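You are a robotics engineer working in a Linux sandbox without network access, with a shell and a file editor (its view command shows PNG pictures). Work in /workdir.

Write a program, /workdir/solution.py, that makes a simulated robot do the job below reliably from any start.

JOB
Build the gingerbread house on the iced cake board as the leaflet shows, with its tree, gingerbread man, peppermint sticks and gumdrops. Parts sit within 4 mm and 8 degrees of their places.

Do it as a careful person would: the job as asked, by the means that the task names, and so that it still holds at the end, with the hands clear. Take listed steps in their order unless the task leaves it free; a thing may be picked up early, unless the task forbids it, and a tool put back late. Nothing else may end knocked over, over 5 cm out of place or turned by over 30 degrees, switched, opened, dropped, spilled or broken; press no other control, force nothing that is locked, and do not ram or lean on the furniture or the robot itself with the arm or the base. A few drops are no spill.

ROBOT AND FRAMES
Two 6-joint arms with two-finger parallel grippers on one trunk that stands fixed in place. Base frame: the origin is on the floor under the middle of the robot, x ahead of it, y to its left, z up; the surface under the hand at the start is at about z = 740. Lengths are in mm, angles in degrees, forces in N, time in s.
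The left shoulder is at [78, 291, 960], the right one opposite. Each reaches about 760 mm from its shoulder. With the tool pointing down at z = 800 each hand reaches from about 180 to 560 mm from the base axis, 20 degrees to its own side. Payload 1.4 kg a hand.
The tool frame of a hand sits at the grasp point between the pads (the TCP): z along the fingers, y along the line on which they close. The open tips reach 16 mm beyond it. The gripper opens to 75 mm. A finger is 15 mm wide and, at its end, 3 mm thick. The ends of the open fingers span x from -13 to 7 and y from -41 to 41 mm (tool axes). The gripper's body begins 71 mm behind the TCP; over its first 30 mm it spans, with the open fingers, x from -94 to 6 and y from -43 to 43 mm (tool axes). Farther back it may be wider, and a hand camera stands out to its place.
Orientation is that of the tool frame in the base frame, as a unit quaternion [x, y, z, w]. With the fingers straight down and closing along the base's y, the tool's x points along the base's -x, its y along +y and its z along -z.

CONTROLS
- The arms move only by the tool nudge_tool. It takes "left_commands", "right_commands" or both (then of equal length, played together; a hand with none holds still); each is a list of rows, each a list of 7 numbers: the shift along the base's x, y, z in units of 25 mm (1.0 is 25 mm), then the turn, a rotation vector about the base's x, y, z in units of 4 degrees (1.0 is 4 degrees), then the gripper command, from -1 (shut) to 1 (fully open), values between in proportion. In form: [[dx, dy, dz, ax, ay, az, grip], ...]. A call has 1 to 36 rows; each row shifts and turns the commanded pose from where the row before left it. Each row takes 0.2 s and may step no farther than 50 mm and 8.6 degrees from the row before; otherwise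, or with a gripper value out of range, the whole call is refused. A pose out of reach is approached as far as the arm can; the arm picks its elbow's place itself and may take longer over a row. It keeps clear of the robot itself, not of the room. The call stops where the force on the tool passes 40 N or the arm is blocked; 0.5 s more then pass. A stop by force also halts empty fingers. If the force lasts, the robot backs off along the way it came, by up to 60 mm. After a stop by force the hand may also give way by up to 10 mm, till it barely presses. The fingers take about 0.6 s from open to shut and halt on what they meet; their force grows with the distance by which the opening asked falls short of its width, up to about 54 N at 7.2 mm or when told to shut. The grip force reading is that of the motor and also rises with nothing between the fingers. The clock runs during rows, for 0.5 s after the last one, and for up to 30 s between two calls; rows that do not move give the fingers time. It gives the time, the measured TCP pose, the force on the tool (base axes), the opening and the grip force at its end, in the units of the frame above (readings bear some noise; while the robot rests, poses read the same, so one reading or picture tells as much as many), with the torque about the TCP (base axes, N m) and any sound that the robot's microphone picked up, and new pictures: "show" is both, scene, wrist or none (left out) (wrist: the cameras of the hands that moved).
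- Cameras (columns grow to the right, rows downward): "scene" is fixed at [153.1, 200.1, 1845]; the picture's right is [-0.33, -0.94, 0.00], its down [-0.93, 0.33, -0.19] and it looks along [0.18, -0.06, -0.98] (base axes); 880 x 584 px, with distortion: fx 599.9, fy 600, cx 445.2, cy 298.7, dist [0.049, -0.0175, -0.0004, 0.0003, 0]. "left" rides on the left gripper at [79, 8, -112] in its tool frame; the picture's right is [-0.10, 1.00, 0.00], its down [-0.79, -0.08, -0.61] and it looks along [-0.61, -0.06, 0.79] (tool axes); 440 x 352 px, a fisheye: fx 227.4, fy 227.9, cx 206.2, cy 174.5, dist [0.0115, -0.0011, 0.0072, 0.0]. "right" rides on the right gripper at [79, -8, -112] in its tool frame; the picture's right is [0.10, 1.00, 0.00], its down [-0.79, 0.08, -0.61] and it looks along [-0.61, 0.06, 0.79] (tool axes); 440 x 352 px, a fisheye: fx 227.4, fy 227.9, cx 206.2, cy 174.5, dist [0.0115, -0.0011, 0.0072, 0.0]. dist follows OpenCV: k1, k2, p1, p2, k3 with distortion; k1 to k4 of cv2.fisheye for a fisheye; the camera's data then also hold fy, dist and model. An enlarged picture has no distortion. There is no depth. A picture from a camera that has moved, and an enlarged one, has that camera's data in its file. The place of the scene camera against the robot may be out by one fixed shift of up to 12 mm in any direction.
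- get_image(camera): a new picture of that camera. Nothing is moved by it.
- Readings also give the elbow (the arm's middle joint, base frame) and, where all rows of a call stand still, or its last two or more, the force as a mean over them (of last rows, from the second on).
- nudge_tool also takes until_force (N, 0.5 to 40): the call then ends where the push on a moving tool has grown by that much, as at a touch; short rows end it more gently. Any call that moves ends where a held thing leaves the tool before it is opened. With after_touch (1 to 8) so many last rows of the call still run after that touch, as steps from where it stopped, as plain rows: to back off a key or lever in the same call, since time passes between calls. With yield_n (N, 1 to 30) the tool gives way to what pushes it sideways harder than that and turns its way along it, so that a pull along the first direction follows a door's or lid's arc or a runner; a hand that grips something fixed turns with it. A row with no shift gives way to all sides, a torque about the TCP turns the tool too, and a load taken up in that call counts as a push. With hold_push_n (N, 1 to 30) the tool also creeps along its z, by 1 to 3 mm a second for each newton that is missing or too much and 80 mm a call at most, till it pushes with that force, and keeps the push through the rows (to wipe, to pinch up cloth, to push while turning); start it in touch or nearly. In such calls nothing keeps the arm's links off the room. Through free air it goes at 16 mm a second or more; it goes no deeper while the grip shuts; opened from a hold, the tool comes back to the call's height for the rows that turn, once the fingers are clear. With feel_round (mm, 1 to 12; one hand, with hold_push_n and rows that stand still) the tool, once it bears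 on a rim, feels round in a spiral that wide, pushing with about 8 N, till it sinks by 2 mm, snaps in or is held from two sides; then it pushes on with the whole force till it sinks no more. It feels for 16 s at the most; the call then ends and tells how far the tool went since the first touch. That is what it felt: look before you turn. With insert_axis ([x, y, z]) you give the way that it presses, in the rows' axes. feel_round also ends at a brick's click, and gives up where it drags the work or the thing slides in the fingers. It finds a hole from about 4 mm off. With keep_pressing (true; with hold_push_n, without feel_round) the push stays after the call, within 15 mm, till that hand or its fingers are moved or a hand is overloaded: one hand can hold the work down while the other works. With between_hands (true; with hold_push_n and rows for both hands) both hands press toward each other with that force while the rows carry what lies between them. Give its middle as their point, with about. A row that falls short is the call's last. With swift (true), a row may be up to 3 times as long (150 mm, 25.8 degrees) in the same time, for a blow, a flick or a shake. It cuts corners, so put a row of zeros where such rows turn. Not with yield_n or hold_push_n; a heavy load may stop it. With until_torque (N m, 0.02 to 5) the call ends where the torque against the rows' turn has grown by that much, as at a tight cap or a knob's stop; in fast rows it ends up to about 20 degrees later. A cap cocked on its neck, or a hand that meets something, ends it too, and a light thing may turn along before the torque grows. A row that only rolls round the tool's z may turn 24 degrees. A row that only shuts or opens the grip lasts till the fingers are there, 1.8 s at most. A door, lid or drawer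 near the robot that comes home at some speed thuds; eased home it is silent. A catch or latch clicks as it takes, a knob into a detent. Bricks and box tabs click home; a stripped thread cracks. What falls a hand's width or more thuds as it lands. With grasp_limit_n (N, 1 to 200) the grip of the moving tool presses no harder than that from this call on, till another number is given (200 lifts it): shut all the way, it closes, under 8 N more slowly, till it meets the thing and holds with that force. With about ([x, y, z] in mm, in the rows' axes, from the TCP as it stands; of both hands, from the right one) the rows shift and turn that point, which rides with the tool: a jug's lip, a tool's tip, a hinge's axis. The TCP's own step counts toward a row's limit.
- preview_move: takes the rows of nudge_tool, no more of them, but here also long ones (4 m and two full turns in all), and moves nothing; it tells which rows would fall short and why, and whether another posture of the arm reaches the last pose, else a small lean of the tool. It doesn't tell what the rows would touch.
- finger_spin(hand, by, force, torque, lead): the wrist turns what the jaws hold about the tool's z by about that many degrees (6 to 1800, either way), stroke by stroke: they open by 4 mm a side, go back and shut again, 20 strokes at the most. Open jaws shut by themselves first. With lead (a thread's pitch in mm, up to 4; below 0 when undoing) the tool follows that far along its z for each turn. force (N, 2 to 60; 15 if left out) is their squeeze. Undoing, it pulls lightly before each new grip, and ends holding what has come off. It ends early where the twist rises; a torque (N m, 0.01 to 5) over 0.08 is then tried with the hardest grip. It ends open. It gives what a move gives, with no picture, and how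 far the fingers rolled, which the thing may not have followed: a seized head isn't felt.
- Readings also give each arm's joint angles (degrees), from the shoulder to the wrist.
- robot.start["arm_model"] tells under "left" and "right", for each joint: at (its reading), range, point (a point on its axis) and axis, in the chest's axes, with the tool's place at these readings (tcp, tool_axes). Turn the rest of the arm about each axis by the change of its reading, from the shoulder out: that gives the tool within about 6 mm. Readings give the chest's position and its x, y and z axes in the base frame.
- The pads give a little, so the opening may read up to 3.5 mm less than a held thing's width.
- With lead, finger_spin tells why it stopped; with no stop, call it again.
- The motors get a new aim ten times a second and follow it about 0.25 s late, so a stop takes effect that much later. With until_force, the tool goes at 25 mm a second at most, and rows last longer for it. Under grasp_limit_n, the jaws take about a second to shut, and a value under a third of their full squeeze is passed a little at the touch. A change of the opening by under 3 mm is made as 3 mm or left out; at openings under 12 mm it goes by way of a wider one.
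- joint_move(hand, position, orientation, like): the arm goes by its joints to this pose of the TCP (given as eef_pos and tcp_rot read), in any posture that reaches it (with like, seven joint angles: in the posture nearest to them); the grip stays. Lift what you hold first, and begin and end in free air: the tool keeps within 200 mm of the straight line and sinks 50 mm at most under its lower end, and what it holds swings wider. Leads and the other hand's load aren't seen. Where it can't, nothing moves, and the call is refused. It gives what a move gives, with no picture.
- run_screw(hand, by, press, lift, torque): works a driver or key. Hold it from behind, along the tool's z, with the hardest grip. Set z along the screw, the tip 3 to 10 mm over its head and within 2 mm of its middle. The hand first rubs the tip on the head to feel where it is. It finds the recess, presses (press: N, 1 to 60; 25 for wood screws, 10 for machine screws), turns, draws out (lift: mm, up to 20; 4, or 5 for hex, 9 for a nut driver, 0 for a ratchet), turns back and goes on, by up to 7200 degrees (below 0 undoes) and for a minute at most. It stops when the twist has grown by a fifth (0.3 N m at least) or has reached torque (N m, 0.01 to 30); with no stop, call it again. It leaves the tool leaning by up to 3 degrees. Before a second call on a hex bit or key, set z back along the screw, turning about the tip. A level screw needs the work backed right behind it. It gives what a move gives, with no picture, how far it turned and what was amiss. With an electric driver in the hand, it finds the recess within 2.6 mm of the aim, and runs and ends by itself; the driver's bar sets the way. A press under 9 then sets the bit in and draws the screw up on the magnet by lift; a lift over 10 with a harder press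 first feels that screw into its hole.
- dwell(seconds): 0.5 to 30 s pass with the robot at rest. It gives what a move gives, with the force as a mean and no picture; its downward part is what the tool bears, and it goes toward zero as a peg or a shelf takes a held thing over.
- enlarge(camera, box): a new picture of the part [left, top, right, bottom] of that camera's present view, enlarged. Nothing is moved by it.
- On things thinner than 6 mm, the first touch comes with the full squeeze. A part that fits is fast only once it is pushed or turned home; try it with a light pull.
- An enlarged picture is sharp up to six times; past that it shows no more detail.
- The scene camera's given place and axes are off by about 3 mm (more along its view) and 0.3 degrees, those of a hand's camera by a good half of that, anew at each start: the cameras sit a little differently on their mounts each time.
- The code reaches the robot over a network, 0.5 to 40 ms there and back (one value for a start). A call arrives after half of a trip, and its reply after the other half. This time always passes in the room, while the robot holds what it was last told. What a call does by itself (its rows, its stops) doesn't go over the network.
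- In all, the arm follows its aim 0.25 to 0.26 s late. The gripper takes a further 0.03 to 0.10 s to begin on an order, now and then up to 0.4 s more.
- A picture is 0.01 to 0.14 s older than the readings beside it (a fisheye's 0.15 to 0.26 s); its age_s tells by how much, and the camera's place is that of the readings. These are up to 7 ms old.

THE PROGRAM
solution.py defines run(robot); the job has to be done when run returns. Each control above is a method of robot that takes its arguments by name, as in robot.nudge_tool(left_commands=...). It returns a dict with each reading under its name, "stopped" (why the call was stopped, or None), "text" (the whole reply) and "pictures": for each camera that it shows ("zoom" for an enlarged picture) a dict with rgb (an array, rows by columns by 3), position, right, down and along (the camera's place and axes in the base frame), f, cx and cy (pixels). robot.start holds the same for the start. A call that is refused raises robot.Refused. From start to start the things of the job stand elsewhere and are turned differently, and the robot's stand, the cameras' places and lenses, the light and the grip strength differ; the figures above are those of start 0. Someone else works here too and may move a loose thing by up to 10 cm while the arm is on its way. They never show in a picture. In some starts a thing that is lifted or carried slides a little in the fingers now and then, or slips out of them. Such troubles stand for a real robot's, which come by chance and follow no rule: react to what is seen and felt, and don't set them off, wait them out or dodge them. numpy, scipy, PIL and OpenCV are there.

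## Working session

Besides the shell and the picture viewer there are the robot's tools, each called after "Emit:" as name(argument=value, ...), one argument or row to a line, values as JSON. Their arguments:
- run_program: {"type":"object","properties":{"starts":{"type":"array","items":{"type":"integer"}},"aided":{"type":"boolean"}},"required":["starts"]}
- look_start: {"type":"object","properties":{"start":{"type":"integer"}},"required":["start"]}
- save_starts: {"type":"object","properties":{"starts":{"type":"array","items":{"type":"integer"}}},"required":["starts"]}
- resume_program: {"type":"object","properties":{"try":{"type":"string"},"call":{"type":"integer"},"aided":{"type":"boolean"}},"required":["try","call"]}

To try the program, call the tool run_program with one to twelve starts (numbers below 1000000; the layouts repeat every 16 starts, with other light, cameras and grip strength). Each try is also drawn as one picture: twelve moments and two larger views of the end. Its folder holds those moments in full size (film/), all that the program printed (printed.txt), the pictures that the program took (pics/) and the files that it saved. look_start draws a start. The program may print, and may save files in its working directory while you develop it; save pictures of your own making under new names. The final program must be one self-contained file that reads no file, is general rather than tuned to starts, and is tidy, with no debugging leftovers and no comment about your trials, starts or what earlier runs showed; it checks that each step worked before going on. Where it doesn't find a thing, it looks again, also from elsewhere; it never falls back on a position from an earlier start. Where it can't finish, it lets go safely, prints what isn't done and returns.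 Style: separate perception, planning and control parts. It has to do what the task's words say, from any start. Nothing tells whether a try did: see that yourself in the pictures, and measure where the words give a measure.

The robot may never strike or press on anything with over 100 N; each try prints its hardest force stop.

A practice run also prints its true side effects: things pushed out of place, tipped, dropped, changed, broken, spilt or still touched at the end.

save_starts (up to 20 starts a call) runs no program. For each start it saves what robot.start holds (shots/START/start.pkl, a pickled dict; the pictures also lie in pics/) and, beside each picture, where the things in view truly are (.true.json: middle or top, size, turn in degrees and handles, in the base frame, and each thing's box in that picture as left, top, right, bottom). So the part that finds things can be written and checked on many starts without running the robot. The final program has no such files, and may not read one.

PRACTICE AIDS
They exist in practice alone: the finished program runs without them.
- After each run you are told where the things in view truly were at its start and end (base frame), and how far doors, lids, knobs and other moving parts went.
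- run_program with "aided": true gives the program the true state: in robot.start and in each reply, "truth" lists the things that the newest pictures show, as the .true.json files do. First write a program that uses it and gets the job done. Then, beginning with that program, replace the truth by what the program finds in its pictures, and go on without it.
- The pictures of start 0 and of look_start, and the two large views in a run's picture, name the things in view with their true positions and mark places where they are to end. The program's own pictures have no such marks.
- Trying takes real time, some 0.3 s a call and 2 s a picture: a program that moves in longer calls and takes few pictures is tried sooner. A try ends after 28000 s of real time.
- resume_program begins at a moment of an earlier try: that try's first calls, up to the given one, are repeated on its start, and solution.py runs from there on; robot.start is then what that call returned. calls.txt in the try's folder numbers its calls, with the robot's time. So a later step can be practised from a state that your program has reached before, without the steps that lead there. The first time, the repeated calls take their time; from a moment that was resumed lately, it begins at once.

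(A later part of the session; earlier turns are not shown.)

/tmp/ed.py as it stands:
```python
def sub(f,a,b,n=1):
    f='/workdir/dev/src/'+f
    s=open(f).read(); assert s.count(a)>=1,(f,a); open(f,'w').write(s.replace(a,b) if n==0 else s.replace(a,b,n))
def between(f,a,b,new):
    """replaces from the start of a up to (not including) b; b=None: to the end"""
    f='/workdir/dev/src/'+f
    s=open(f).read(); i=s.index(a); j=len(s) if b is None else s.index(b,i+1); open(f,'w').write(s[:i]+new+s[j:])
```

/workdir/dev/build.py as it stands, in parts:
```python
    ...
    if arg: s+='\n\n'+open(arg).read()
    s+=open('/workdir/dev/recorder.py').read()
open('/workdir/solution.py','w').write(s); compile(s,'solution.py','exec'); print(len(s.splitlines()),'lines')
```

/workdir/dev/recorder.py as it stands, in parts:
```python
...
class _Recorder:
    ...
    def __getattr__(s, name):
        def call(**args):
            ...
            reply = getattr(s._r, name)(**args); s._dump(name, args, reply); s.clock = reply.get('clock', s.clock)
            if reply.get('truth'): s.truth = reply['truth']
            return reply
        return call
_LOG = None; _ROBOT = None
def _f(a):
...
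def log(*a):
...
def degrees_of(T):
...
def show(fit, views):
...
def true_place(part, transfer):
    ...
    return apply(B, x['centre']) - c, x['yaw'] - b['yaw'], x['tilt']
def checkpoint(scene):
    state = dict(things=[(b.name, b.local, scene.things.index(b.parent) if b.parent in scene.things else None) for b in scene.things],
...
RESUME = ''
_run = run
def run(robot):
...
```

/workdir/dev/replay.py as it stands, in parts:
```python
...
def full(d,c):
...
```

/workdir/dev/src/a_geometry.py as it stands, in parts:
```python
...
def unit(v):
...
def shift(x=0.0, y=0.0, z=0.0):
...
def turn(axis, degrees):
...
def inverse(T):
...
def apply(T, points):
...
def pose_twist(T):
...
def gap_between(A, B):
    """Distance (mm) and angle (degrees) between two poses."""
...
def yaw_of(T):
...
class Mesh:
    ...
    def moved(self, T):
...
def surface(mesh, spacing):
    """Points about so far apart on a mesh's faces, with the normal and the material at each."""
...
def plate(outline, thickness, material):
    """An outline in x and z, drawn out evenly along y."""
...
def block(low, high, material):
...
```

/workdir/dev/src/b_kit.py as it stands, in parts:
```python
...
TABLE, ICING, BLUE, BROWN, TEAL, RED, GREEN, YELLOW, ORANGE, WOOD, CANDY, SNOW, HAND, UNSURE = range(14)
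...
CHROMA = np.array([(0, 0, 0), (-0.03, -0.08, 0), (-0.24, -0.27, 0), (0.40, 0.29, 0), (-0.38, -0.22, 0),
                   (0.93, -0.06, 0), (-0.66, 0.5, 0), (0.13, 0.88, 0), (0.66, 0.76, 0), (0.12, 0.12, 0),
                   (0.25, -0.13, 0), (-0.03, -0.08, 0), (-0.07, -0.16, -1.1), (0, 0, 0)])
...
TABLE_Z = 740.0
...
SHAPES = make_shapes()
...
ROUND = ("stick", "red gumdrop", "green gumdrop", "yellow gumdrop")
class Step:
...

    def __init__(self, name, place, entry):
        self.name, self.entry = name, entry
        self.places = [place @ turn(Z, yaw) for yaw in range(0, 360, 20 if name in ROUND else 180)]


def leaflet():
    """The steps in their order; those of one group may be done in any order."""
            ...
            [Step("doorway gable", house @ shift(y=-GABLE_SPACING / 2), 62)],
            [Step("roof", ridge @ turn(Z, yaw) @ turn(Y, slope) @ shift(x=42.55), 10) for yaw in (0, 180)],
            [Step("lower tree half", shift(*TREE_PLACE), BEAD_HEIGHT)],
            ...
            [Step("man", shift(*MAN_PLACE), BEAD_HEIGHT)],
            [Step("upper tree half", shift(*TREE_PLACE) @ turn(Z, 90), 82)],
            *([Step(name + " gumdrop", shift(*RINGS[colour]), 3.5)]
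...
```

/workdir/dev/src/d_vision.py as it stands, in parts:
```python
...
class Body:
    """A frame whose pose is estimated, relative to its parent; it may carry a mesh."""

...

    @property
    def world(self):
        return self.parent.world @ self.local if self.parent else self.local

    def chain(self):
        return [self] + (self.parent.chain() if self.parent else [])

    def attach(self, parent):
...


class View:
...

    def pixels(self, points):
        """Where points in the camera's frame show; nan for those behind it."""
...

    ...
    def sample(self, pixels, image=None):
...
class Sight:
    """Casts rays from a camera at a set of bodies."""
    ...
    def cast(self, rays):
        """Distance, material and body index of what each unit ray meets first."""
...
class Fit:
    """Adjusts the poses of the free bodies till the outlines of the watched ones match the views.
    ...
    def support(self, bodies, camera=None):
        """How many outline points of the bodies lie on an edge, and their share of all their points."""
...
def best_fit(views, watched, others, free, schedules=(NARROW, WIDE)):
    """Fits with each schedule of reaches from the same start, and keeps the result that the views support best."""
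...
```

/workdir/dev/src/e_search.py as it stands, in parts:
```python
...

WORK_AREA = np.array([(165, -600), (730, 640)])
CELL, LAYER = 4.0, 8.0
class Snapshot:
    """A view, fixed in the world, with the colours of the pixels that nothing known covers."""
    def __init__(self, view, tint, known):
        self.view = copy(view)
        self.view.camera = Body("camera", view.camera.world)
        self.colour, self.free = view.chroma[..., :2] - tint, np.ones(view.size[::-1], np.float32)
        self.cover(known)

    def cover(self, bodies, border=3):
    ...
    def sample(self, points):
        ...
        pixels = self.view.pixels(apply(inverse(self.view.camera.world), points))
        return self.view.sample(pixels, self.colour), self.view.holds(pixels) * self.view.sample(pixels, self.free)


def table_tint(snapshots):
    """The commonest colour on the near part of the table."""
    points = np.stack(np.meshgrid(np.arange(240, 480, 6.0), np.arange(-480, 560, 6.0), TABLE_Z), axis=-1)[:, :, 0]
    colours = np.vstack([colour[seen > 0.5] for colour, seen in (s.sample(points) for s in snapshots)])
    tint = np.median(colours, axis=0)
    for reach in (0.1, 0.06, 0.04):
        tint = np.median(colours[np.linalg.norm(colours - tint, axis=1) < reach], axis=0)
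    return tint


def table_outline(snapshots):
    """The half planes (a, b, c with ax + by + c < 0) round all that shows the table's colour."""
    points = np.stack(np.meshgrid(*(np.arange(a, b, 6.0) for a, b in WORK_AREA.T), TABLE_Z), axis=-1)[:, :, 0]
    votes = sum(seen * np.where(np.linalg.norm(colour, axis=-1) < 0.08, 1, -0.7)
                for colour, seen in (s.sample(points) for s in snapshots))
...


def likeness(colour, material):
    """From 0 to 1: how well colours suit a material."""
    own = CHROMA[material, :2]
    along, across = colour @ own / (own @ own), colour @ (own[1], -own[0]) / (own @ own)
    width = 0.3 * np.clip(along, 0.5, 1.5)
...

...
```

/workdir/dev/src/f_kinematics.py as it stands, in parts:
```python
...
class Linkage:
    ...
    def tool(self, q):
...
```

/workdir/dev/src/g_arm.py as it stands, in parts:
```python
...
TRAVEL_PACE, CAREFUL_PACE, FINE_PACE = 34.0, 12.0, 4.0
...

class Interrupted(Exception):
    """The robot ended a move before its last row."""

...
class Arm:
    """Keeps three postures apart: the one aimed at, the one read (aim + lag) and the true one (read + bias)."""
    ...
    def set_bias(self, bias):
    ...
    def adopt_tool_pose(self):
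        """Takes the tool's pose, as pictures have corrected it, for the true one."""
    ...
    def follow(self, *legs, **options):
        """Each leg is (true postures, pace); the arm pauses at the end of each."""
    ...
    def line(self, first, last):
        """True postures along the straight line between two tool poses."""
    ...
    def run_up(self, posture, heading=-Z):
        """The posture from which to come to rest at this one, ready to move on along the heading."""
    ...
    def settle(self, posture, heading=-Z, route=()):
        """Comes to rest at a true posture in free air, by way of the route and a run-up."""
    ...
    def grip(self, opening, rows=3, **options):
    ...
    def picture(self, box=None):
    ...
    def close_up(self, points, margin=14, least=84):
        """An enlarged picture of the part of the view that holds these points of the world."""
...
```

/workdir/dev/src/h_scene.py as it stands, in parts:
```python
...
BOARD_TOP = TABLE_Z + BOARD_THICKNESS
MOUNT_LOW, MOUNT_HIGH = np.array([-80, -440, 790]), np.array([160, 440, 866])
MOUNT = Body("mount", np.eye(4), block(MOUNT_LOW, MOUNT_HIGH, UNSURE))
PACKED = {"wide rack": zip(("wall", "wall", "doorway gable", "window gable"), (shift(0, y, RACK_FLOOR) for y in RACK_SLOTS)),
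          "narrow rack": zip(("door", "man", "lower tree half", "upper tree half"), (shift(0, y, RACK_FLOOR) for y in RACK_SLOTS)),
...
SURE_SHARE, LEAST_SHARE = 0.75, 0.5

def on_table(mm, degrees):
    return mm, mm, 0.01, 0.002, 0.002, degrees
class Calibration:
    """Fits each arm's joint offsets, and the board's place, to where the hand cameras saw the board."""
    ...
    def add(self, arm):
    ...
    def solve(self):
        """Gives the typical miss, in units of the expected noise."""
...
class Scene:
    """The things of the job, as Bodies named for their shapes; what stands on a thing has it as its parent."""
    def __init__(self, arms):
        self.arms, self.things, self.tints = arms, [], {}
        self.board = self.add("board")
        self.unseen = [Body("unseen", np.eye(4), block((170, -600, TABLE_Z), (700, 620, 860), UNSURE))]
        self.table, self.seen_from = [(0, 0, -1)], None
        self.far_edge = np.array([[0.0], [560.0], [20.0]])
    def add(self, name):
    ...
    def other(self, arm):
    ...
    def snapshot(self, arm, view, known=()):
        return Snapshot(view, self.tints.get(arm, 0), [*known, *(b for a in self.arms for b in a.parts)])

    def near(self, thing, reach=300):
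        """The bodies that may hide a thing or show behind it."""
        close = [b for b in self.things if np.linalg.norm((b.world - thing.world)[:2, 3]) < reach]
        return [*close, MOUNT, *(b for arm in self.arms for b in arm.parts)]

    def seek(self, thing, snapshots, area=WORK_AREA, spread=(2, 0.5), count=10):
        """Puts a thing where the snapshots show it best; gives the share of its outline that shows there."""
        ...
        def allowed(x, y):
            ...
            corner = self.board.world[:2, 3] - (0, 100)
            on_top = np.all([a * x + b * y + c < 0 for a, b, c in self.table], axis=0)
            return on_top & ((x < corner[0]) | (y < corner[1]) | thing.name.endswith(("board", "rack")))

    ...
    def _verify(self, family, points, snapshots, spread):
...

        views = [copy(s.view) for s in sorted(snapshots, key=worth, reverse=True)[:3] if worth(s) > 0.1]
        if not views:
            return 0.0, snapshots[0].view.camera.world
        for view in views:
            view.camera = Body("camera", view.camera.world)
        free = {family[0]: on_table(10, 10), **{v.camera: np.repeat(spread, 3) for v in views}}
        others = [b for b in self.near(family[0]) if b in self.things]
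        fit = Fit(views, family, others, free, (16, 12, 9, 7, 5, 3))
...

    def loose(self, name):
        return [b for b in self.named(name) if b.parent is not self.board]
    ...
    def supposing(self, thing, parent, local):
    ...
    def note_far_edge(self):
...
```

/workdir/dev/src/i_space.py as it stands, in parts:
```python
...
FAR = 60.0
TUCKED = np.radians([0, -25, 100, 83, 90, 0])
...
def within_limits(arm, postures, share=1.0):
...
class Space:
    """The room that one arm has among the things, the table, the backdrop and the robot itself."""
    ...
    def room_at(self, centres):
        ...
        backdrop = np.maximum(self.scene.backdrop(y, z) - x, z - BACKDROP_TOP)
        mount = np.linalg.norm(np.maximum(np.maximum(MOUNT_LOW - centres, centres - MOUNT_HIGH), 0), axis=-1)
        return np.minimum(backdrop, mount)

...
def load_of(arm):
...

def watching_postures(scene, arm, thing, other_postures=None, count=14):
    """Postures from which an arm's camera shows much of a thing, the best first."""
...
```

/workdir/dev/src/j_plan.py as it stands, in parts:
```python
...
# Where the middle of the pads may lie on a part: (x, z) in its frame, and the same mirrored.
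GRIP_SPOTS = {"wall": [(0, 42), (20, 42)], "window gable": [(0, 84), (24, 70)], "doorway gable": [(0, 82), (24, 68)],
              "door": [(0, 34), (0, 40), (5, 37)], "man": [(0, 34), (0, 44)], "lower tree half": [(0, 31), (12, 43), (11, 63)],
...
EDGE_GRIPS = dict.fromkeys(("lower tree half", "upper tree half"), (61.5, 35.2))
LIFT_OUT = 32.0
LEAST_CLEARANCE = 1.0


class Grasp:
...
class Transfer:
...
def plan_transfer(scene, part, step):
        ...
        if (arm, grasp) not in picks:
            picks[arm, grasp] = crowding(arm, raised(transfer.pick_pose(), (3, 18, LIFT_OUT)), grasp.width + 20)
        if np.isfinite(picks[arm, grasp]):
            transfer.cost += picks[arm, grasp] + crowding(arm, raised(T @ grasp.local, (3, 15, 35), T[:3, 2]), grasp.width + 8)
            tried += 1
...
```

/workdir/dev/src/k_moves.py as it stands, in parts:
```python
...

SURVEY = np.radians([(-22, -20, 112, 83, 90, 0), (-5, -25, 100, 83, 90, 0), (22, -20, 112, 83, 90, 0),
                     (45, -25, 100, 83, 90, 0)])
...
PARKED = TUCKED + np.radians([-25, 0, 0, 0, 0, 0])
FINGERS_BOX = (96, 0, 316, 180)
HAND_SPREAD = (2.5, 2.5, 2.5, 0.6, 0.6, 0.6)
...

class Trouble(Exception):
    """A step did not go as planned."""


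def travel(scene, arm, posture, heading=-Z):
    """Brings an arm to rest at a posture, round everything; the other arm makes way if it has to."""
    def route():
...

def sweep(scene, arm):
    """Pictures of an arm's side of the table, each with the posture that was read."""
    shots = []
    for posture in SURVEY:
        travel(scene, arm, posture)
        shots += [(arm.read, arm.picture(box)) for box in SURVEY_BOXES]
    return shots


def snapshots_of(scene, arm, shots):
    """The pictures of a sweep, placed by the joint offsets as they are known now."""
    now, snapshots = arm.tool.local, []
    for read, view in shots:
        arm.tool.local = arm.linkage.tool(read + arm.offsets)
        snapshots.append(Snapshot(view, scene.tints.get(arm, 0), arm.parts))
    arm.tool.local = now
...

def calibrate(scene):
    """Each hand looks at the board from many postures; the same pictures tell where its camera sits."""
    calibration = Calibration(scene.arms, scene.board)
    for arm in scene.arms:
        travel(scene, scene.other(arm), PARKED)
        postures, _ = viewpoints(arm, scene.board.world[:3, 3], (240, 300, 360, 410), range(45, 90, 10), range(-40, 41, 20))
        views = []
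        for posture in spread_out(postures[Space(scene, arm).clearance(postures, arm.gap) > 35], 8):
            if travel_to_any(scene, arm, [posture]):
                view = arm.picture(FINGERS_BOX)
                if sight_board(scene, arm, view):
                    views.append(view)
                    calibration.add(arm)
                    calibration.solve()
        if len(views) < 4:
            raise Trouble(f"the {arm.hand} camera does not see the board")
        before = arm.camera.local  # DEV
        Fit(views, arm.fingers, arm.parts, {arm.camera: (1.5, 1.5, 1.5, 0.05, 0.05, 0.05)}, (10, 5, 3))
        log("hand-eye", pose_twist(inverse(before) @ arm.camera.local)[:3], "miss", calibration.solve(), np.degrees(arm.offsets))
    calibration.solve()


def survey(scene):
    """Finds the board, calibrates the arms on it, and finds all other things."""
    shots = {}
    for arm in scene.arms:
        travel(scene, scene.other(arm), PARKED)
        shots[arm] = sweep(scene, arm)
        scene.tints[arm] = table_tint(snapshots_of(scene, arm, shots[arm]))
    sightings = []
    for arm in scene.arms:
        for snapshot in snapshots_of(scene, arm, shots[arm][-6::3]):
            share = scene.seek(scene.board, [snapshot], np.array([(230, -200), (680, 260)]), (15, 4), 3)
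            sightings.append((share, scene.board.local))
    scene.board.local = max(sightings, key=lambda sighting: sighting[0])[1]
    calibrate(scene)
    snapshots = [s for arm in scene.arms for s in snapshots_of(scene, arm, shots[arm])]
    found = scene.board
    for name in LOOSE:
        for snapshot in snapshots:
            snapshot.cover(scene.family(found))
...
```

```bash
cd /workdir/dev
./py - <<'E'
from ed import *
between('e_search.py','def table_tint(','def table_outline(','''def table_tint(snapshots):
    """The commonest colour in the lighter half of what shows where the table is bound to be."""
    points = np.stack(np.meshgrid(np.arange(260, 500, 6.0), np.arange(-480, 560, 6.0), TABLE_Z), axis=-1)[:, :, 0]
    shown = [colour[seen > 0.5] for colour, seen in (s.sample(points) for s in snapshots) if seen.sum() > 100]
    colours = np.vstack([colour[colour[:, 2] > np.median(colour[:, 2]), :2] for colour in shown])
    tint = np.median(colours, axis=0)
    for reach in (0.1, 0.06, 0.04):
        tint = np.median(colours[np.linalg.norm(colours - tint, axis=1) < reach], axis=0)
    return np.r_[tint, 0].astype(np.float32)


''')
sub('e_search.py','view.chroma[..., :2] - tint','view.chroma - tint')
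sub('e_search.py','np.linalg.norm(colour, axis=-1) < 0.08','np.linalg.norm(colour[..., :2], axis=-1) < 0.08')
sub('e_search.py','''    own = CHROMA[material, :2]
''','''    own, colour = CHROMA[material, :2], colour[..., :2]
''')
sub('e_search.py','''        self.view = copy(view)
        self.view.camera = Body("camera", view.camera.world)
        self.colour, self.free = view.chroma - tint, np.ones(view.size[::-1], np.float32)
''','''        self.view, self.tint, self.free = view.fixed(), tint, np.ones(view.size[::-1], np.float32)
''')
sub('e_search.py','return self.view.sample(pixels, self.colour),','return self.view.sample(pixels) - self.tint,')
sub('e_search.py','WORK_AREA = np.array([(165, -600), (730, 640)])','WORK_AREA = np.array([(140, -600), (730, 640)])')
sub('d_vision.py','''    def pixels(self, points):''','''    def fixed(self, frame=None):
        """The same picture with its camera fixed where it is now: in the world, or against a Body."""
        view = copy(self)
        view.camera = Body("camera", self.camera.world)
        view.camera.attach(frame)
        return view

    def pixels(self, points):''')
sub('h_scene.py','''MOUNT_LOW, MOUNT_HIGH = np.array([-80, -440, 790]), np.array([160, 440, 866])
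MOUNT = Body("mount", np.eye(4), block(MOUNT_LOW, MOUNT_HIGH, UNSURE))
''','''MOUNT_LOW, MOUNT_HIGH = np.array([-80, -440, 794]), np.array([163, 440, 861])
''')
sub('h_scene.py','''        self.board = self.add("board")
''','''        self.board = self.add("board")
        self.mount = Body("mount", np.eye(4), block(MOUNT_LOW, MOUNT_HIGH, HAND))
''')
sub('h_scene.py','[*close, MOUNT,','[*close, self.mount,')
sub('h_scene.py','[*known, *(b for a in self.arms for b in a.parts)]','[*known, self.mount, *(b for a in self.arms for b in a.parts)]')
sub('h_scene.py','''        views = [copy(s.view) for s in''','''        views = [s.view.fixed() for s in''')
sub('h_scene.py','''        for view in views:
            view.camera = Body("camera", view.camera.world)
        free = {family[0]''','''        free = {family[0]''')
sub('h_scene.py','others = [b for b in self.near(family[0]) if b in self.things]','others = [b for b in self.near(family[0]) if b in self.things or b is self.mount]')
sub('h_scene.py','''    def loose(self''','''    def place_mount(self, views):
        """The plate that carries the arms overhangs the table; where its edge shows, its place is measured."""
        self.mount.mesh = block((MOUNT_HIGH[0] - 300, -380, MOUNT_LOW[2]), (MOUNT_HIGH[0], 380, MOUNT_HIGH[2]), HAND)
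        fit = Fit(views, [self.mount], [], {self.mount: (5, 0.01, 0.01, 0.002, 0.002, 0.3)}, (20, 14, 9, 6))
        self.mount.mesh = block(MOUNT_LOW, MOUNT_HIGH, HAND)
        log("mount", fit.support([self.mount]), self.mount.local[0, 3], yaw_of(self.mount.local))

    def loose(self''')
sub('i_space.py','''        mount = np.linalg.norm(np.maximum(np.maximum(MOUNT_LOW - centres, centres - MOUNT_HIGH), 0), axis=-1)
''','''        local = apply(inverse(self.scene.mount.world), centres)
        mount = np.linalg.norm(np.maximum(np.maximum(MOUNT_LOW - local, local - MOUNT_HIGH), 0), axis=-1)
''')
between('i_space.py','def watching_postures(',None,'''def watching_postures(scene, arm, points, normals, lowest=0.0, other_postures=None, count=14):
    """Postures from which an arm's camera shows much of a surface, the best first; long normals count for more."""
    middle = points.mean(axis=0)
    nearest = max(210, 2.2 * np.linalg.norm(points - middle, axis=1).max())
    postures, cameras = viewpoints(arm, middle, nearest + np.array([0, 60, 120, 190]), (20, 30, 40, 50, 62, 75), (-35, 0, 35))
    postures, cameras = np.vstack([postures, arm.posture]), np.concatenate([cameras, arm.camera.world[None]])
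    eyes = cameras[:, :3, 3]
    facing = np.maximum(unit(eyes - middle) @ normals.T, 0)
    pixels = arm.lens.pixels(np.einsum("nji,nj->ni", cameras[:, :3, :3], middle - eyes))
    framed = np.all(np.abs(pixels - (arm.lens.centre[0], 80)) < (120, 45), axis=1)
    framed &= arm.linkage.tool(postures)[:, 2, 3] > lowest
    ease = framed * (1 - 0.08 * np.abs(postures - arm.posture).max(axis=1)) / np.sqrt(np.linalg.norm(eyes - middle, axis=1))
    ease[-1] *= 1.25
    space, found, tried = Space(scene, arm, other_postures=other_postures), [], []
    bodies = [b for b in scene.near(middle) if b not in arm.parts]
    for i in np.argsort(-ease * facing.mean(axis=1)):
        if len(found) == count or ease[i] <= 0:
            break
        if all(np.linalg.norm(eyes[i] - eyes[k]) > 60 for k in tried) and space.clearance(postures[i], arm.gap)[0] > 25:
            rays = apply(inverse(cameras[i]), points)
            shown = Sight(Body("camera", cameras[i]), bodies).cast(unit(rays))[0] > np.linalg.norm(rays, axis=1) - 2
            tried.append(i)
            if np.sum(facing[i] * shown) > 0.15 * np.sum(facing[i]):
                found.append((ease[i] * np.mean(facing[i] * shown), i))
    return [postures[i] for _, i in sorted(found, reverse=True)]
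''')
sub('h_scene.py','''    def near(self, thing, reach=300):
        """The bodies that may hide a thing or show behind it."""
        close = [b for b in self.things if np.linalg.norm((b.world - thing.world)[:2, 3]) < reach]''','''    def near(self, point, reach=300):
        """The bodies that may hide something at a point, or show behind it."""
        close = [b for b in self.things if np.linalg.norm(b.world[:2, 3] - point[:2]) < reach]''')
sub('h_scene.py','self.near(family[0])','self.near(family[0].position)')
sub('d_vision.py','''    def chain(self):''','''    @property
    def position(self):
        return self.world[:3, 3]

    def chain(self):''')
between('k_moves.py','SURVEY = np','FINGERS_BOX','''SURVEY = np.radians([(-22, -21, 108, 83, 90, 0), (-14, -4, 80, 83, 90, 0), (-5, -25, 100, 83, 90, 0),
                     (16, -4, 80, 83, 90, 0), (22, -21, 108, 83, 90, 0), (45, -25, 100, 83, 90, 0)])
SURVEY_BOXES = (45, 0, 225, 180), (195, 0, 375, 180)
PARKED = TUCKED + np.radians([-25, 0, 0, 0, 0, 0])
SEARCH_HEIGHT, SEARCH_REACH = 880.0, 130.0
''')
between('k_moves.py','def sweep(','def snapshots_of','''def sweep(scene, arm):
    """Enlarged pictures of an arm's side of the table, and whole ones of its middle, each with the posture read."""
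    tiles, wide = [], []
    for posture in SURVEY:
        travel(scene, arm, posture)
        tiles += [(arm.read, arm.picture(box)) for box in SURVEY_BOXES]
        if posture[0] > np.radians(10):
            wide.append((arm.read, arm.picture()))
    return tiles, wide


''')
sub('k_moves.py','''        arm.tool.local = arm.linkage.tool(read + arm.offsets)
        snapshots.append(Snapshot(view, scene.tints.get(arm, 0), arm.parts))''','''        arm.tool.local = arm.linkage.tool(read + arm.offsets)
        snapshots.append(Snapshot(view, scene.tints.get(arm, 0), [scene.mount, arm.tool, *arm.fingers]))''')
between('k_moves.py','def calibrate(',None,'''def calibrate(scene):
    """Each hand looks at the board from many postures; the same pictures tell where its camera sits."""
    calibration, placed = Calibration(scene.arms, scene.board), []
    for arm in scene.arms:
        travel(scene, scene.other(arm), PARKED)
        postures, _ = viewpoints(arm, scene.board.position, (240, 300, 360, 410), range(45, 90, 10), range(-40, 41, 20))
        views = []
        for posture in spread_out(postures[Space(scene, arm).clearance(postures, arm.gap) > 35], 8):
            if travel_to_any(scene, arm, [posture]):
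                view = arm.picture(FINGERS_BOX)
                if sight_board(scene, arm, view):
                    views.append(view)
                    placed.append(view.fixed(scene.board))
                    calibration.add(arm)
                    calibration.solve()
        if len(views) < 4:
            raise Trouble(f"the {arm.hand} camera does not see the board")
        before = arm.camera.local  # DEV
        Fit(views, arm.fingers, arm.parts, {arm.camera: (1.5, 1.5, 1.5, 0.05, 0.05, 0.05)}, (10, 5, 3))
        log("hand-eye", pose_twist(inverse(before) @ arm.camera.local)[:3], "miss", calibration.solve(), np.degrees(arm.offsets))
    calibration.solve()
    scene.place_mount(placed)


def search(scene, thing):
    """Looks for a thing on the table: round where it was thought to be, from several sides, and then everywhere."""
    last, known = thing.local, [b for b in scene.things if thing not in b.chain()]
    spots = [np.array(spot) for spot in product((230, 420, 600), range(-440, 561, 200))]
    spots = [last[:2, 3]] * 3 + sorted(filter(scene.on_table, spots), key=lambda spot: np.linalg.norm(spot - last[:2, 3]))
    snapshots = []
    for spot in spots:
        area = np.clip(spot + [(-SEARCH_REACH,), (SEARCH_REACH,)], *WORK_AREA)
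        cells = np.array([(x, y, TABLE_Z + 10) for x in np.linspace(*area[:, 0], 9) for y in np.linspace(*area[:, 1], 9)])
        unseen = 0.3 ** sum((s.sample(cells[None])[1][0] for s in snapshots), np.zeros(len(cells)))
        thing.local = shift(z=-200) @ last
        for arm in sorted(scene.arms, key=lambda a: (bool(a.held), np.linalg.norm(a.linkage.base[:2] - spot))):
            if travel_to_any(scene, arm, watching_postures(scene, arm, cells, np.outer(unseen, Z), SEARCH_HEIGHT)):
                snapshots.append(scene.snapshot(arm, arm.close_up(cells), known))
                if scene.seek(thing, snapshots, area, (4, 1)) > LEAST_SHARE:
                    return
                break
    thing.local = shift(z=-200) @ last
    raise Trouble(f"the {thing.name} is not to be found")


def survey(scene):
    """Finds the board, calibrates the arms on it, and finds all other things."""
    tiles, sightings = {}, []
    for arm in scene.arms:
        travel(scene, scene.other(arm), PARKED)
        tiles[arm], wide = sweep(scene, arm)
        scene.tints[arm] = table_tint(snapshots_of(scene, arm, tiles[arm]))
        for snapshot in snapshots_of(scene, arm, wide):
            share = scene.seek(scene.board, [snapshot], np.array([(230, -200), (680, 260)]), (15, 4), 3)
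            sightings.append((share, scene.board.local))
    scene.board.local = max(sightings, key=lambda sighting: sighting[0])[1]
    calibrate(scene)
    snapshots = [s for arm in scene.arms for s in snapshots_of(scene, arm, tiles[arm])]
    scene.table = table_outline(snapshots)
    found, doubtful = scene.board, []
    for name in LOOSE:
        for snapshot in snapshots:
            snapshot.cover(scene.family(found))
        found = scene.add(name)
        if scene.seek(found, snapshots) < LEAST_SHARE:
            found.local = shift(z=-200) @ found.local
            doubtful.append(found)
    for thing in doubtful:
        search(scene, thing)
    scene.unseen = []
    scene.note_far_edge()
''')
sub('h_scene.py','''            on_top = np.all([a * x + b * y + c < 0 for a, b, c in self.table], axis=0)
            return on_top & (''','''            return self.on_table((x, y)) & (''')
sub('h_scene.py','''    def seek(self''','''    def on_table(self, point):
        return np.all([a * point[0] + b * point[1] + c < 0 for a, b, c in self.table], axis=0)

    def seek(self''')
sub('h_scene.py','def on_table(mm, degrees):','def standing(mm, degrees):')
sub('h_scene.py','family[0]: on_table(','family[0]: standing(')
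sub('k_moves.py','''class Trouble(Exception):
    """A step did not go as planned."""
''','')
sub('g_arm.py','''class Interrupted(Exception):
''','''class Trouble(Exception):
    """A step did not go as planned."""


class Interrupted(Trouble):
''')
sub('j_plan.py','''"wall": [(0, 42), (20, 42)]''','''"wall": [(0, 42), (20, 42), (0, 51)]''')
E
cat > src/l_handle.py <<'E'
from k_moves import *

# ======================================================================================
# Control: taking a part and setting it in its place
# ======================================================================================

SQUEEZE = {"roof": 18, "red gumdrop": 5, "green gumdrop": 5, "yellow gumdrop": 5}
USUAL_SQUEEZE = 20
PRESS, SEATED, ALIGNED = 2.0, 1.8, 0.8


class Lost(Trouble):
    """A thing is not where it was thought to be."""

    def __init__(self, thing):
        super().__init__(f"lost sight of the {thing.name}")
        self.thing = thing


def corners(thing):
    """The corners of a thing's box, in its own frame."""
    points = thing.mesh.triangles.reshape(-1, 3)
    return np.array(list(product(*zip(points.min(axis=0), points.max(axis=0)))))


def spread_in_hand(arm, mm, degrees):
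    """How far a held part may have slid, in its own axes: along the pads, and round the line between them."""
    closing = np.abs(arm.held.local[1, :3])
    return np.r_[np.hypot(mm * (1 - closing ** 2), 0.5), np.hypot(degrees * closing, 1.0)]


def hover_height(scene, arm, T, direction, least, without=()):
    """The least height over a tool pose at which the arm has room to settle."""
    space, load = Space(scene, arm, without), load_of(arm)
    heights, rooms = least + np.arange(0, 45, 4.0), []
    for posture in arm.linkage.posture(raised(T, heights, direction)):
        reached = within_limits(arm, posture, 0.4)
        way = np.linspace(posture, arm.run_up(posture, -direction), 4) if reached else None
        rooms.append(space.clearance(way, max(arm.gap, arm.opening), load).min() if reached else -FAR)
    return heights[np.argmax(np.minimum(rooms, 3.0))]


def standoff(scene, arm, T, direction, heights, room=10.0):
    """A posture at the first of these heights over a tool pose that has room; else drawn back from it."""
    drawn_back = arm.linkage.nearest(T, arm.posture) - np.radians([[0, a + 0.09 * heights[0], 0, 0, 0, 0] for a in (2, 5, 9)])
    postures = arm.linkage.posture(raised(T, [*heights, heights[0] + 20], direction))
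    postures = np.vstack([postures[within_limits(arm, postures, 0.4)], drawn_back])
    rooms = Space(scene, arm, other_postures=[]).clearance(postures, max(arm.gap, arm.opening), load_of(arm))
    return postures[np.argmax(np.minimum(rooms, room))]


def look_at_loose(scene, arm, part, mm, degrees, least):
    """Corrects where the hand is against a part that it is to take; gives the share of the outline that shows."""
    root = part.chain()[-1]
    around = apply(part.world, corners(part))
    view = arm.close_up(np.vstack([around + (30, 30, 0), around - (30, 30, 0)]))
    family, before, started = scene.family(root), root.local, arm.tool.local
    if mm > 8 and root.name == "chimney":
        scene.seek(root, [scene.snapshot(arm, view)], before[:2, 3] + [(-25,), (25,)], count=3)
    fit = best_fit([view], family, scene.near(part.position), {arm.tool: HAND_SPREAD, root: standing(mm, degrees)})
    share = fit.support(family)[1]
    log("  look", part.name, fit.support(family), fit.support([part]), "hand", pose_twist(inverse(started) @ arm.tool.local)[:3], "thing", pose_twist(inverse(before) @ root.local)[:2], round(yaw_of(inverse(before) @ root.local), 1))
    show(fit, [view])  # DEV
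    if share < least:
        root.local, arm.tool.local = before, started
        raise Lost(root)
    arm.adopt_tool_pose()
    return share


def pick(scene, transfer, least):
    """Takes a part; a look in which less than this share of the outline shows means that it has been moved."""
    arm, part, grasp = transfer.arm, transfer.part, transfer.grasp
    arm.opening = grasp.width + PICK_MARGIN
    for heights, mm, degrees in (((100, 85, 70), 12, 8), ((45, 35), 5, 3)):
        travel(scene, arm, standoff(scene, arm, transfer.pick_pose(), Z, heights))
        look_at_loose(scene, arm, part, mm, degrees, least)
    height = hover_height(scene, arm, transfer.pick_pose(), Z, 10)
    for _ in range(4):
        arm.settle(arm.linkage.nearest(shift(z=height) @ transfer.pick_pose(), arm.posture))
        look_at_loose(scene, arm, part, 2, 1.5, least)
        miss = pose_twist(inverse(shift(z=height) @ transfer.pick_pose()) @ arm.tool.world)
        log("  hover", height, miss[:3], np.degrees(miss[3:]))
        if abs(miss[1]) < 0.9 and np.linalg.norm(miss[:3]) < 2.2:
            break
    arm.follow((arm.line(arm.tool.world, transfer.pick_pose()), FINE_PACE))
    look_at_loose(scene, arm, part, 1, 1, 0.6 * least)
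    log("  down", pose_twist(inverse(transfer.pick_pose()) @ arm.tool.world)[:3])
    arm.grip(0, grasp_limit_n=SQUEEZE.get(part.name, USUAL_SQUEEZE))
    log("  gripped", arm.gap, arm.squeeze)
    if abs(arm.gap - grasp.width + 1) > 3.5:
        arm.grip(grasp.width + PICK_MARGIN)
        raise Lost(part.chain()[-1])
    slide = (inverse(transfer.pick_pose()) @ arm.tool.world)[:3, 3] * (1, 0, 1)
    part.parent, part.local, arm.held = arm.tool, shift(*-slide) @ inverse(grasp.local), part
    up = part.world[:3, 2]
    arm.follow((arm.line(arm.tool.world, shift(*(LIFT_OUT * up)) @ arm.tool.world), 2 * FINE_PACE))
    log("  lifted", arm.gap, arm.squeeze)
    view = arm.close_up(apply(part.world, corners(part)))
    fit = best_fit([view], [part], scene.near(part.position), {part: spread_in_hand(arm, 2, 3)})
    log("  in hand", fit.support([part]), degrees_of(inverse(fit.start[0]) @ part.local))
    show(fit, [view])  # DEV


def look_at_board(scene, arms, part, spread, bases=()):
    """Corrects, from one or both hands' cameras, where they, a part and those it is to rest on are against the board."""
    around = apply(part.world, corners(part))
    under = np.c_[around[:, :2], np.full(8, BOARD_TOP)]
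    views = [arm.close_up(np.vstack([around, under + (45, 45, 0), under - (45, 45, 0)])) for arm in arms]
    free = {part: spread, scene.board: standing(1.0, 0.3), **{arm.tool: HAND_SPREAD for arm in arms},
            **{base: (0.5, 0.5, 0.1, 0.3, 0.1, 0.3) for base in bases}}
    built = [b for b in scene.family(scene.board) if b is not part]
    fit = best_fit(views, [part, *built], scene.near(part.position), free)
    log("  board", [(fit.support(built, a.camera), fit.support([part], a.camera)) for a in arms], "part", degrees_of(inverse(fit.start[0]) @ part.local), "hands", [gap_between(s, a.tool.local) for s, a in zip(fit.start[2:], arms)])
    show(fit, views)  # DEV
    for arm in arms:
        arm.adopt_tool_pose()
    return fit


class Setting:
    """Brings a held part over its place, with the other hand watching, and lowers it into its seat."""

    def __init__(self, scene, transfer):
        self.scene, self.transfer, self.arm, self.part = scene, transfer, transfer.arm, transfer.part
        self.eyes, self.entry = [self.arm], transfer.step.entry
        self.bases = [b for b in scene.family(scene.board) if b.name in transfer.step.bases]
        self.up = self.seat()[:3, 2]

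    def seat(self):
        """The part's place, shifted by as much as the parts that carry it are off theirs."""
        tops = [apply(b.local, (0, 0, 80)) - apply(self.scene.places[b], (0, 0, 80)) for b in self.bases]
        return self.scene.board.world @ shift(*np.mean(tops or [np.zeros(3)], axis=0)[:2]) @ self.transfer.place

    def tool_at(self, height):
        return self.seat() @ shift(z=height) @ inverse(self.part.local)

    def miss(self):
        """How far the part's lower corners are from their seat, in the seat's axes."""
        low = corners(self.part)[::2] if self.part.name not in ROUND else np.zeros((1, 3))
        return apply(inverse(self.seat()) @ self.part.world, low) - low

    def look(self, mm, degrees):
        if self.arm.gap < self.transfer.grasp.width - 4.5:
            raise Trouble(f"the {self.part.name} has slipped out")
        return look_at_board(self.scene, self.eyes, self.part, spread_in_hand(self.arm, mm, degrees), self.bases)

    def approach(self):
        scene, arm, watcher = self.scene, self.arm, self.scene.other(self.arm)
        travel(scene, arm, standoff(scene, arm, self.tool_at(0), self.up, self.entry + np.array([30, 22, 14])), -self.up)
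        ends = [arm.posture, arm.linkage.nearest(self.tool_at(0), arm.posture)]
        points, normals, _ = surface(self.part.mesh, 12.0)
        with scene.supposing(self.part, None, self.seat() @ shift(z=self.entry)):
            T = self.part.world
            postures = watching_postures(scene, watcher, apply(T, points), normals @ T[:3, :3].T, other_postures=ends)
        self.eyes = [arm, watcher] if travel_to_any(scene, watcher, postures) else [arm]
        self.look(4, 4)

    def align(self):
        arm = self.arm
        height = hover_height(self.scene, arm, self.tool_at(0), self.up, self.entry + 4)
        for tries in range(6):
            arm.settle(arm.linkage.nearest(self.tool_at(height), arm.posture), -self.up)
            self.look(1, 1)
            log("  hover", height, degrees_of(inverse(self.seat()) @ self.part.world), np.abs(self.miss()[:, :2]).max(axis=0))
            if np.abs(self.miss()[:, :2]).max() < ALIGNED + 0.1 * tries:
                break
        return height

    def lower(self, height):
        """Goes down in stages, so that a part that catches is pressed only lightly; tells whether it is seated."""
        arm, stages = self.arm, [self.entry - 6] * (height > self.entry + 12) + [34, 23] * (self.entry > 40) + [-PRESS]
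        for depth in stages:
            arm.follow((arm.line(arm.tool.world, self.tool_at(depth)), FINE_PACE))
            self.look(1, 1.5)
            left = self.miss()[:, 2].mean()
            log("  down", depth, degrees_of(inverse(self.seat()) @ self.part.world), "lag", (arm.linkage.tool(arm.read - arm.lag) - arm.aim)[:3, 3])
            if left > max(depth + 4, 4.5):
                return False
        if left > SEATED:
            arm.follow((arm.line(arm.tool.world, self.tool_at(-2 * PRESS - left)), FINE_PACE))
            self.look(1, 1.5)
            log("  press", degrees_of(inverse(self.seat()) @ self.part.world), "lag", (arm.linkage.tool(arm.read - arm.lag) - arm.aim)[:3, 3])
        return self.miss()[:, 2].mean() < 1.5 * SEATED

    def release(self):
        scene, arm, part = self.scene, self.arm, self.part
        arm.grip(self.transfer.grasp.width + PLACE_MARGIN)
        part.attach(scene.board)
        arm.held, scene.places[part] = None, self.transfer.place
        arm.follow((arm.line(arm.tool.world, shift(*(40 * self.up)) @ arm.tool.world), 2 * FINE_PACE))
        look_at_board(scene, self.eyes, part, (2, 2, 2, 3, 3, 3))
        log("  SET", part.name, degrees_of(inverse(self.transfer.place) @ part.local), "TRUE", true_place(part, self.transfer))

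    def carry_out(self):
        self.approach()
        for _ in range(4):
            height = self.align()
            if self.lower(height):
                return self.release()
            log("  JAM")
            self.arm.follow((self.arm.line(self.arm.tool.world, self.tool_at(height)), 2 * FINE_PACE))
        raise Trouble(f"the {self.part.name} does not go into its place")


def back_off(scene, arm):
    """Lifts a hand straight up, as far as it readily goes."""
    postures = np.array(arm.line(arm.tool.world, shift(z=60) @ arm.tool.world))
    reached = np.cumprod(within_limits(arm, postures, 0.2)) > 0
    if reached.sum() > 1:
        arm.follow((postures[reached], CAREFUL_PACE))


def build(scene, steps):
    """Does one of the steps, and gives it."""
    for least in (0.5, 0.45, 0.35, 0.3):
        plan = plan_group(scene, steps)
        if not plan:
            raise Trouble(f"the {steps[0].name} is out of reach")
        transfer = plan[0]
        log("PLAN", transfer.part.name, transfer.arm.hand, round(transfer.cost, 1), transfer.lean, transfer.grasp.local[:3, 2:].T)
        try:
            pick(scene, transfer, least)
        except Lost as lost:
            log("LOST", lost)
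            back_off(scene, transfer.arm)
            search(scene, lost.thing)
            continue
        Setting(scene, transfer).carry_out()
        return transfer.step
    raise Trouble(f"the {steps[0].name} cannot be taken")


def run(robot):
    scene = Scene([Arm(robot, hand) for hand in ("left", "right")])
    if not resumed(scene):  # DEV
        survey(scene)
    for steps in leaflet():
        steps = [s for s in steps if not is_set(scene, s)]
        while steps:
            checkpoint(scene)  # DEV
            steps.remove(build(scene, steps))
    for arm in scene.arms:
        travel(scene, arm, PARKED)
    log("DONE", true_all(scene))


def is_set(scene, step):
    return any(np.allclose(place, step.places[0]) or any(np.allclose(place, p) for p in step.places) for b, place in scene.places.items() if b.name == step.name)
E
./py - <<'E'
from ed import *
sub('b_kit.py','''    def __init__(self, name, place, entry):
        self.name, self.entry = name, entry
''','''    def __init__(self, name, place, entry, bases=()):
        self.name, self.entry, self.bases = name, entry, bases
''')
sub('b_kit.py','''shift(x=42.55), 10) for yaw in (0, 180)]''','''shift(x=42.55), 10, ("window gable", "doorway gable"))
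             for yaw in (0, 180)]''')
sub('b_kit.py','''@ turn(Z, 90), 82)]''','''@ turn(Z, 90), 82, ("lower tree half",))]''')
sub('h_scene.py','self.arms, self.things, self.tints = arms, [], {}','self.arms, self.things, self.tints, self.places = arms, [], {}, {}')
sub('j_plan.py','LIFT_OUT = 32.0\n','LIFT_OUT = 32.0\n# By how much the fingers are opened beyond a part\'s width.\nPICK_MARGIN, PLACE_MARGIN = 20.0, 9.0\n')
sub('j_plan.py','grasp.width + 20)','grasp.width + PICK_MARGIN)')
sub('j_plan.py','grasp.width + 8)','grasp.width + PLACE_MARGIN)')
s=open('recorder.py').read()
i,j=s.index('def checkpoint'),s.index('_run = run')
s=s[:i]+'''def true_all(scene):
    class T: pass
    out = []
    for part, place in scene.places.items():
        T.place = place; t = true_place(part, T)
        out.append(f"\\n    {part.name}: {_f(t)}")
    return ''.join(out)
def checkpoint(scene):
    state = dict(things=[(b.name, b.local, scene.things.index(b.parent) if b.parent in scene.things else None, scene.places.get(b)) for b in scene.things],
                 arms=[(a.aim, a.offsets, a.bias, a.lag, a.opening, a.camera.local, scene.tints[a]) for a in scene.arms], far=scene.far_edge, table=scene.table, mount=scene.mount.local)
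    _pickle.dump(state, open(f'state_{_ROBOT.n + _ROBOT.base}.pkl', 'wb')); log('STATE', _ROBOT.n + _ROBOT.base, 'cpu', _time.process_time())
def resumed(scene):
    if not RESUME: return None
    f = RESUME; state = _pickle.load(open(f, 'rb'))
    log('resumed', f); _ROBOT.base = int(f.split('_')[-1][:-4])
    scene.things = [Body(n, T, SHAPES[n]) for n, T, p, _ in state['things']]; scene.board = scene.things[0]; scene.unseen = []; scene.far_edge = state['far']
    scene.table, scene.mount.local = state['table'], state['mount']
    for b, (n, T, p, place) in zip(scene.things, state['things']):
        b.parent = None if p is None else scene.things[p]
        if place is not None: scene.places[b] = place
    for a, s in zip(scene.arms, state['arms']):
        a.aim, a.offsets, bias, a.lag, a.opening, a.camera.local, scene.tints[a] = s; a.set_bias(bias)
    return scene
RESUME = globals().get('RESUME', '')
'''+s[j:]
s=s.replace("if reply.get('truth'): s.truth = reply['truth']","if reply.get('truth'):\n                t = reply['truth']; t = t['things'] if isinstance(t, dict) else t; names = {x['name'] for x in t}\n                old = s.truth or []; old = old['things'] if isinstance(old, dict) else old\n                s.truth = t + [x for x in old if sum(y['name'] == x['name'] for y in t) < sum(y['name'] == x['name'] for y in old) and all(np.linalg.norm(np.subtract(y['centre'], x['centre'])) > 6 or y['name'] != x['name'] or ('tree' in x['name'] and abs((y['yaw'] - x['yaw'] + 90) % 180 - 90) > 45) for y in t)]")
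open('recorder.py','w').write(s)
E
./py build.py; cat fake.py | head -60
```

```text
1884 lines
"""a kinematic stand-in for the robot, to check planning code offline"""
import sys; sys.path.insert(0,'/workdir/dev')
import pickle,numpy as np,importlib.util,os
from scipy.spatial.transform import Rotation as Rot
def load(path='/workdir/solution.py'):
    sp=importlib.util.spec_from_file_location('sol',path); m=importlib.util.module_from_spec(sp); sp.loader.exec_module(m); return m
class Fake:
    class Refused(Exception): pass
    def __init__(s,n):
        import json
        s.start=pickle.load(open(f'/workdir/shots/{n}/start.pkl','rb')); s.r=dict(s.start); s.start['truth']=json.load(open(f'/workdir/shots/{n}/pics/000_scene.true.json'))['things']
    def nudge_tool(s,**k):
        for h in ('left','right'):
            rows=k.get(h+'_commands',[]); assert len(rows)<=36
            for r in rows:
                assert np.linalg.norm(r[:3])<=2 and np.linalg.norm(r[3:6])<=2.15,r
                s.r[h+'_eef_pos']=np.array(s.r[h+'_eef_pos'])+25*np.array(r[:3]); s.r[h+'_tcp_rot']=(Rot.from_rotvec(np.radians(4*np.array(r[3:6])))*Rot.from_quat(s.r[h+'_tcp_rot'])).as_quat()
                s.r[h+'_finger_gap']=(r[6]+1)*37.5; s.r['clock']+=.2
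        s.r['clock']+=.5; return dict(s.r,pictures={})
    def get_image(s,camera): return {'pictures':s.start['pictures']}
    def enlarge(s,camera,box): return {'pictures':{'zoom':s.start['pictures'][camera]}}
if __name__=='__main__':
    os.chdir('/tmp'); load().run(Fake(int(sys.argv[1]))); print(open('log.txt').read())
```

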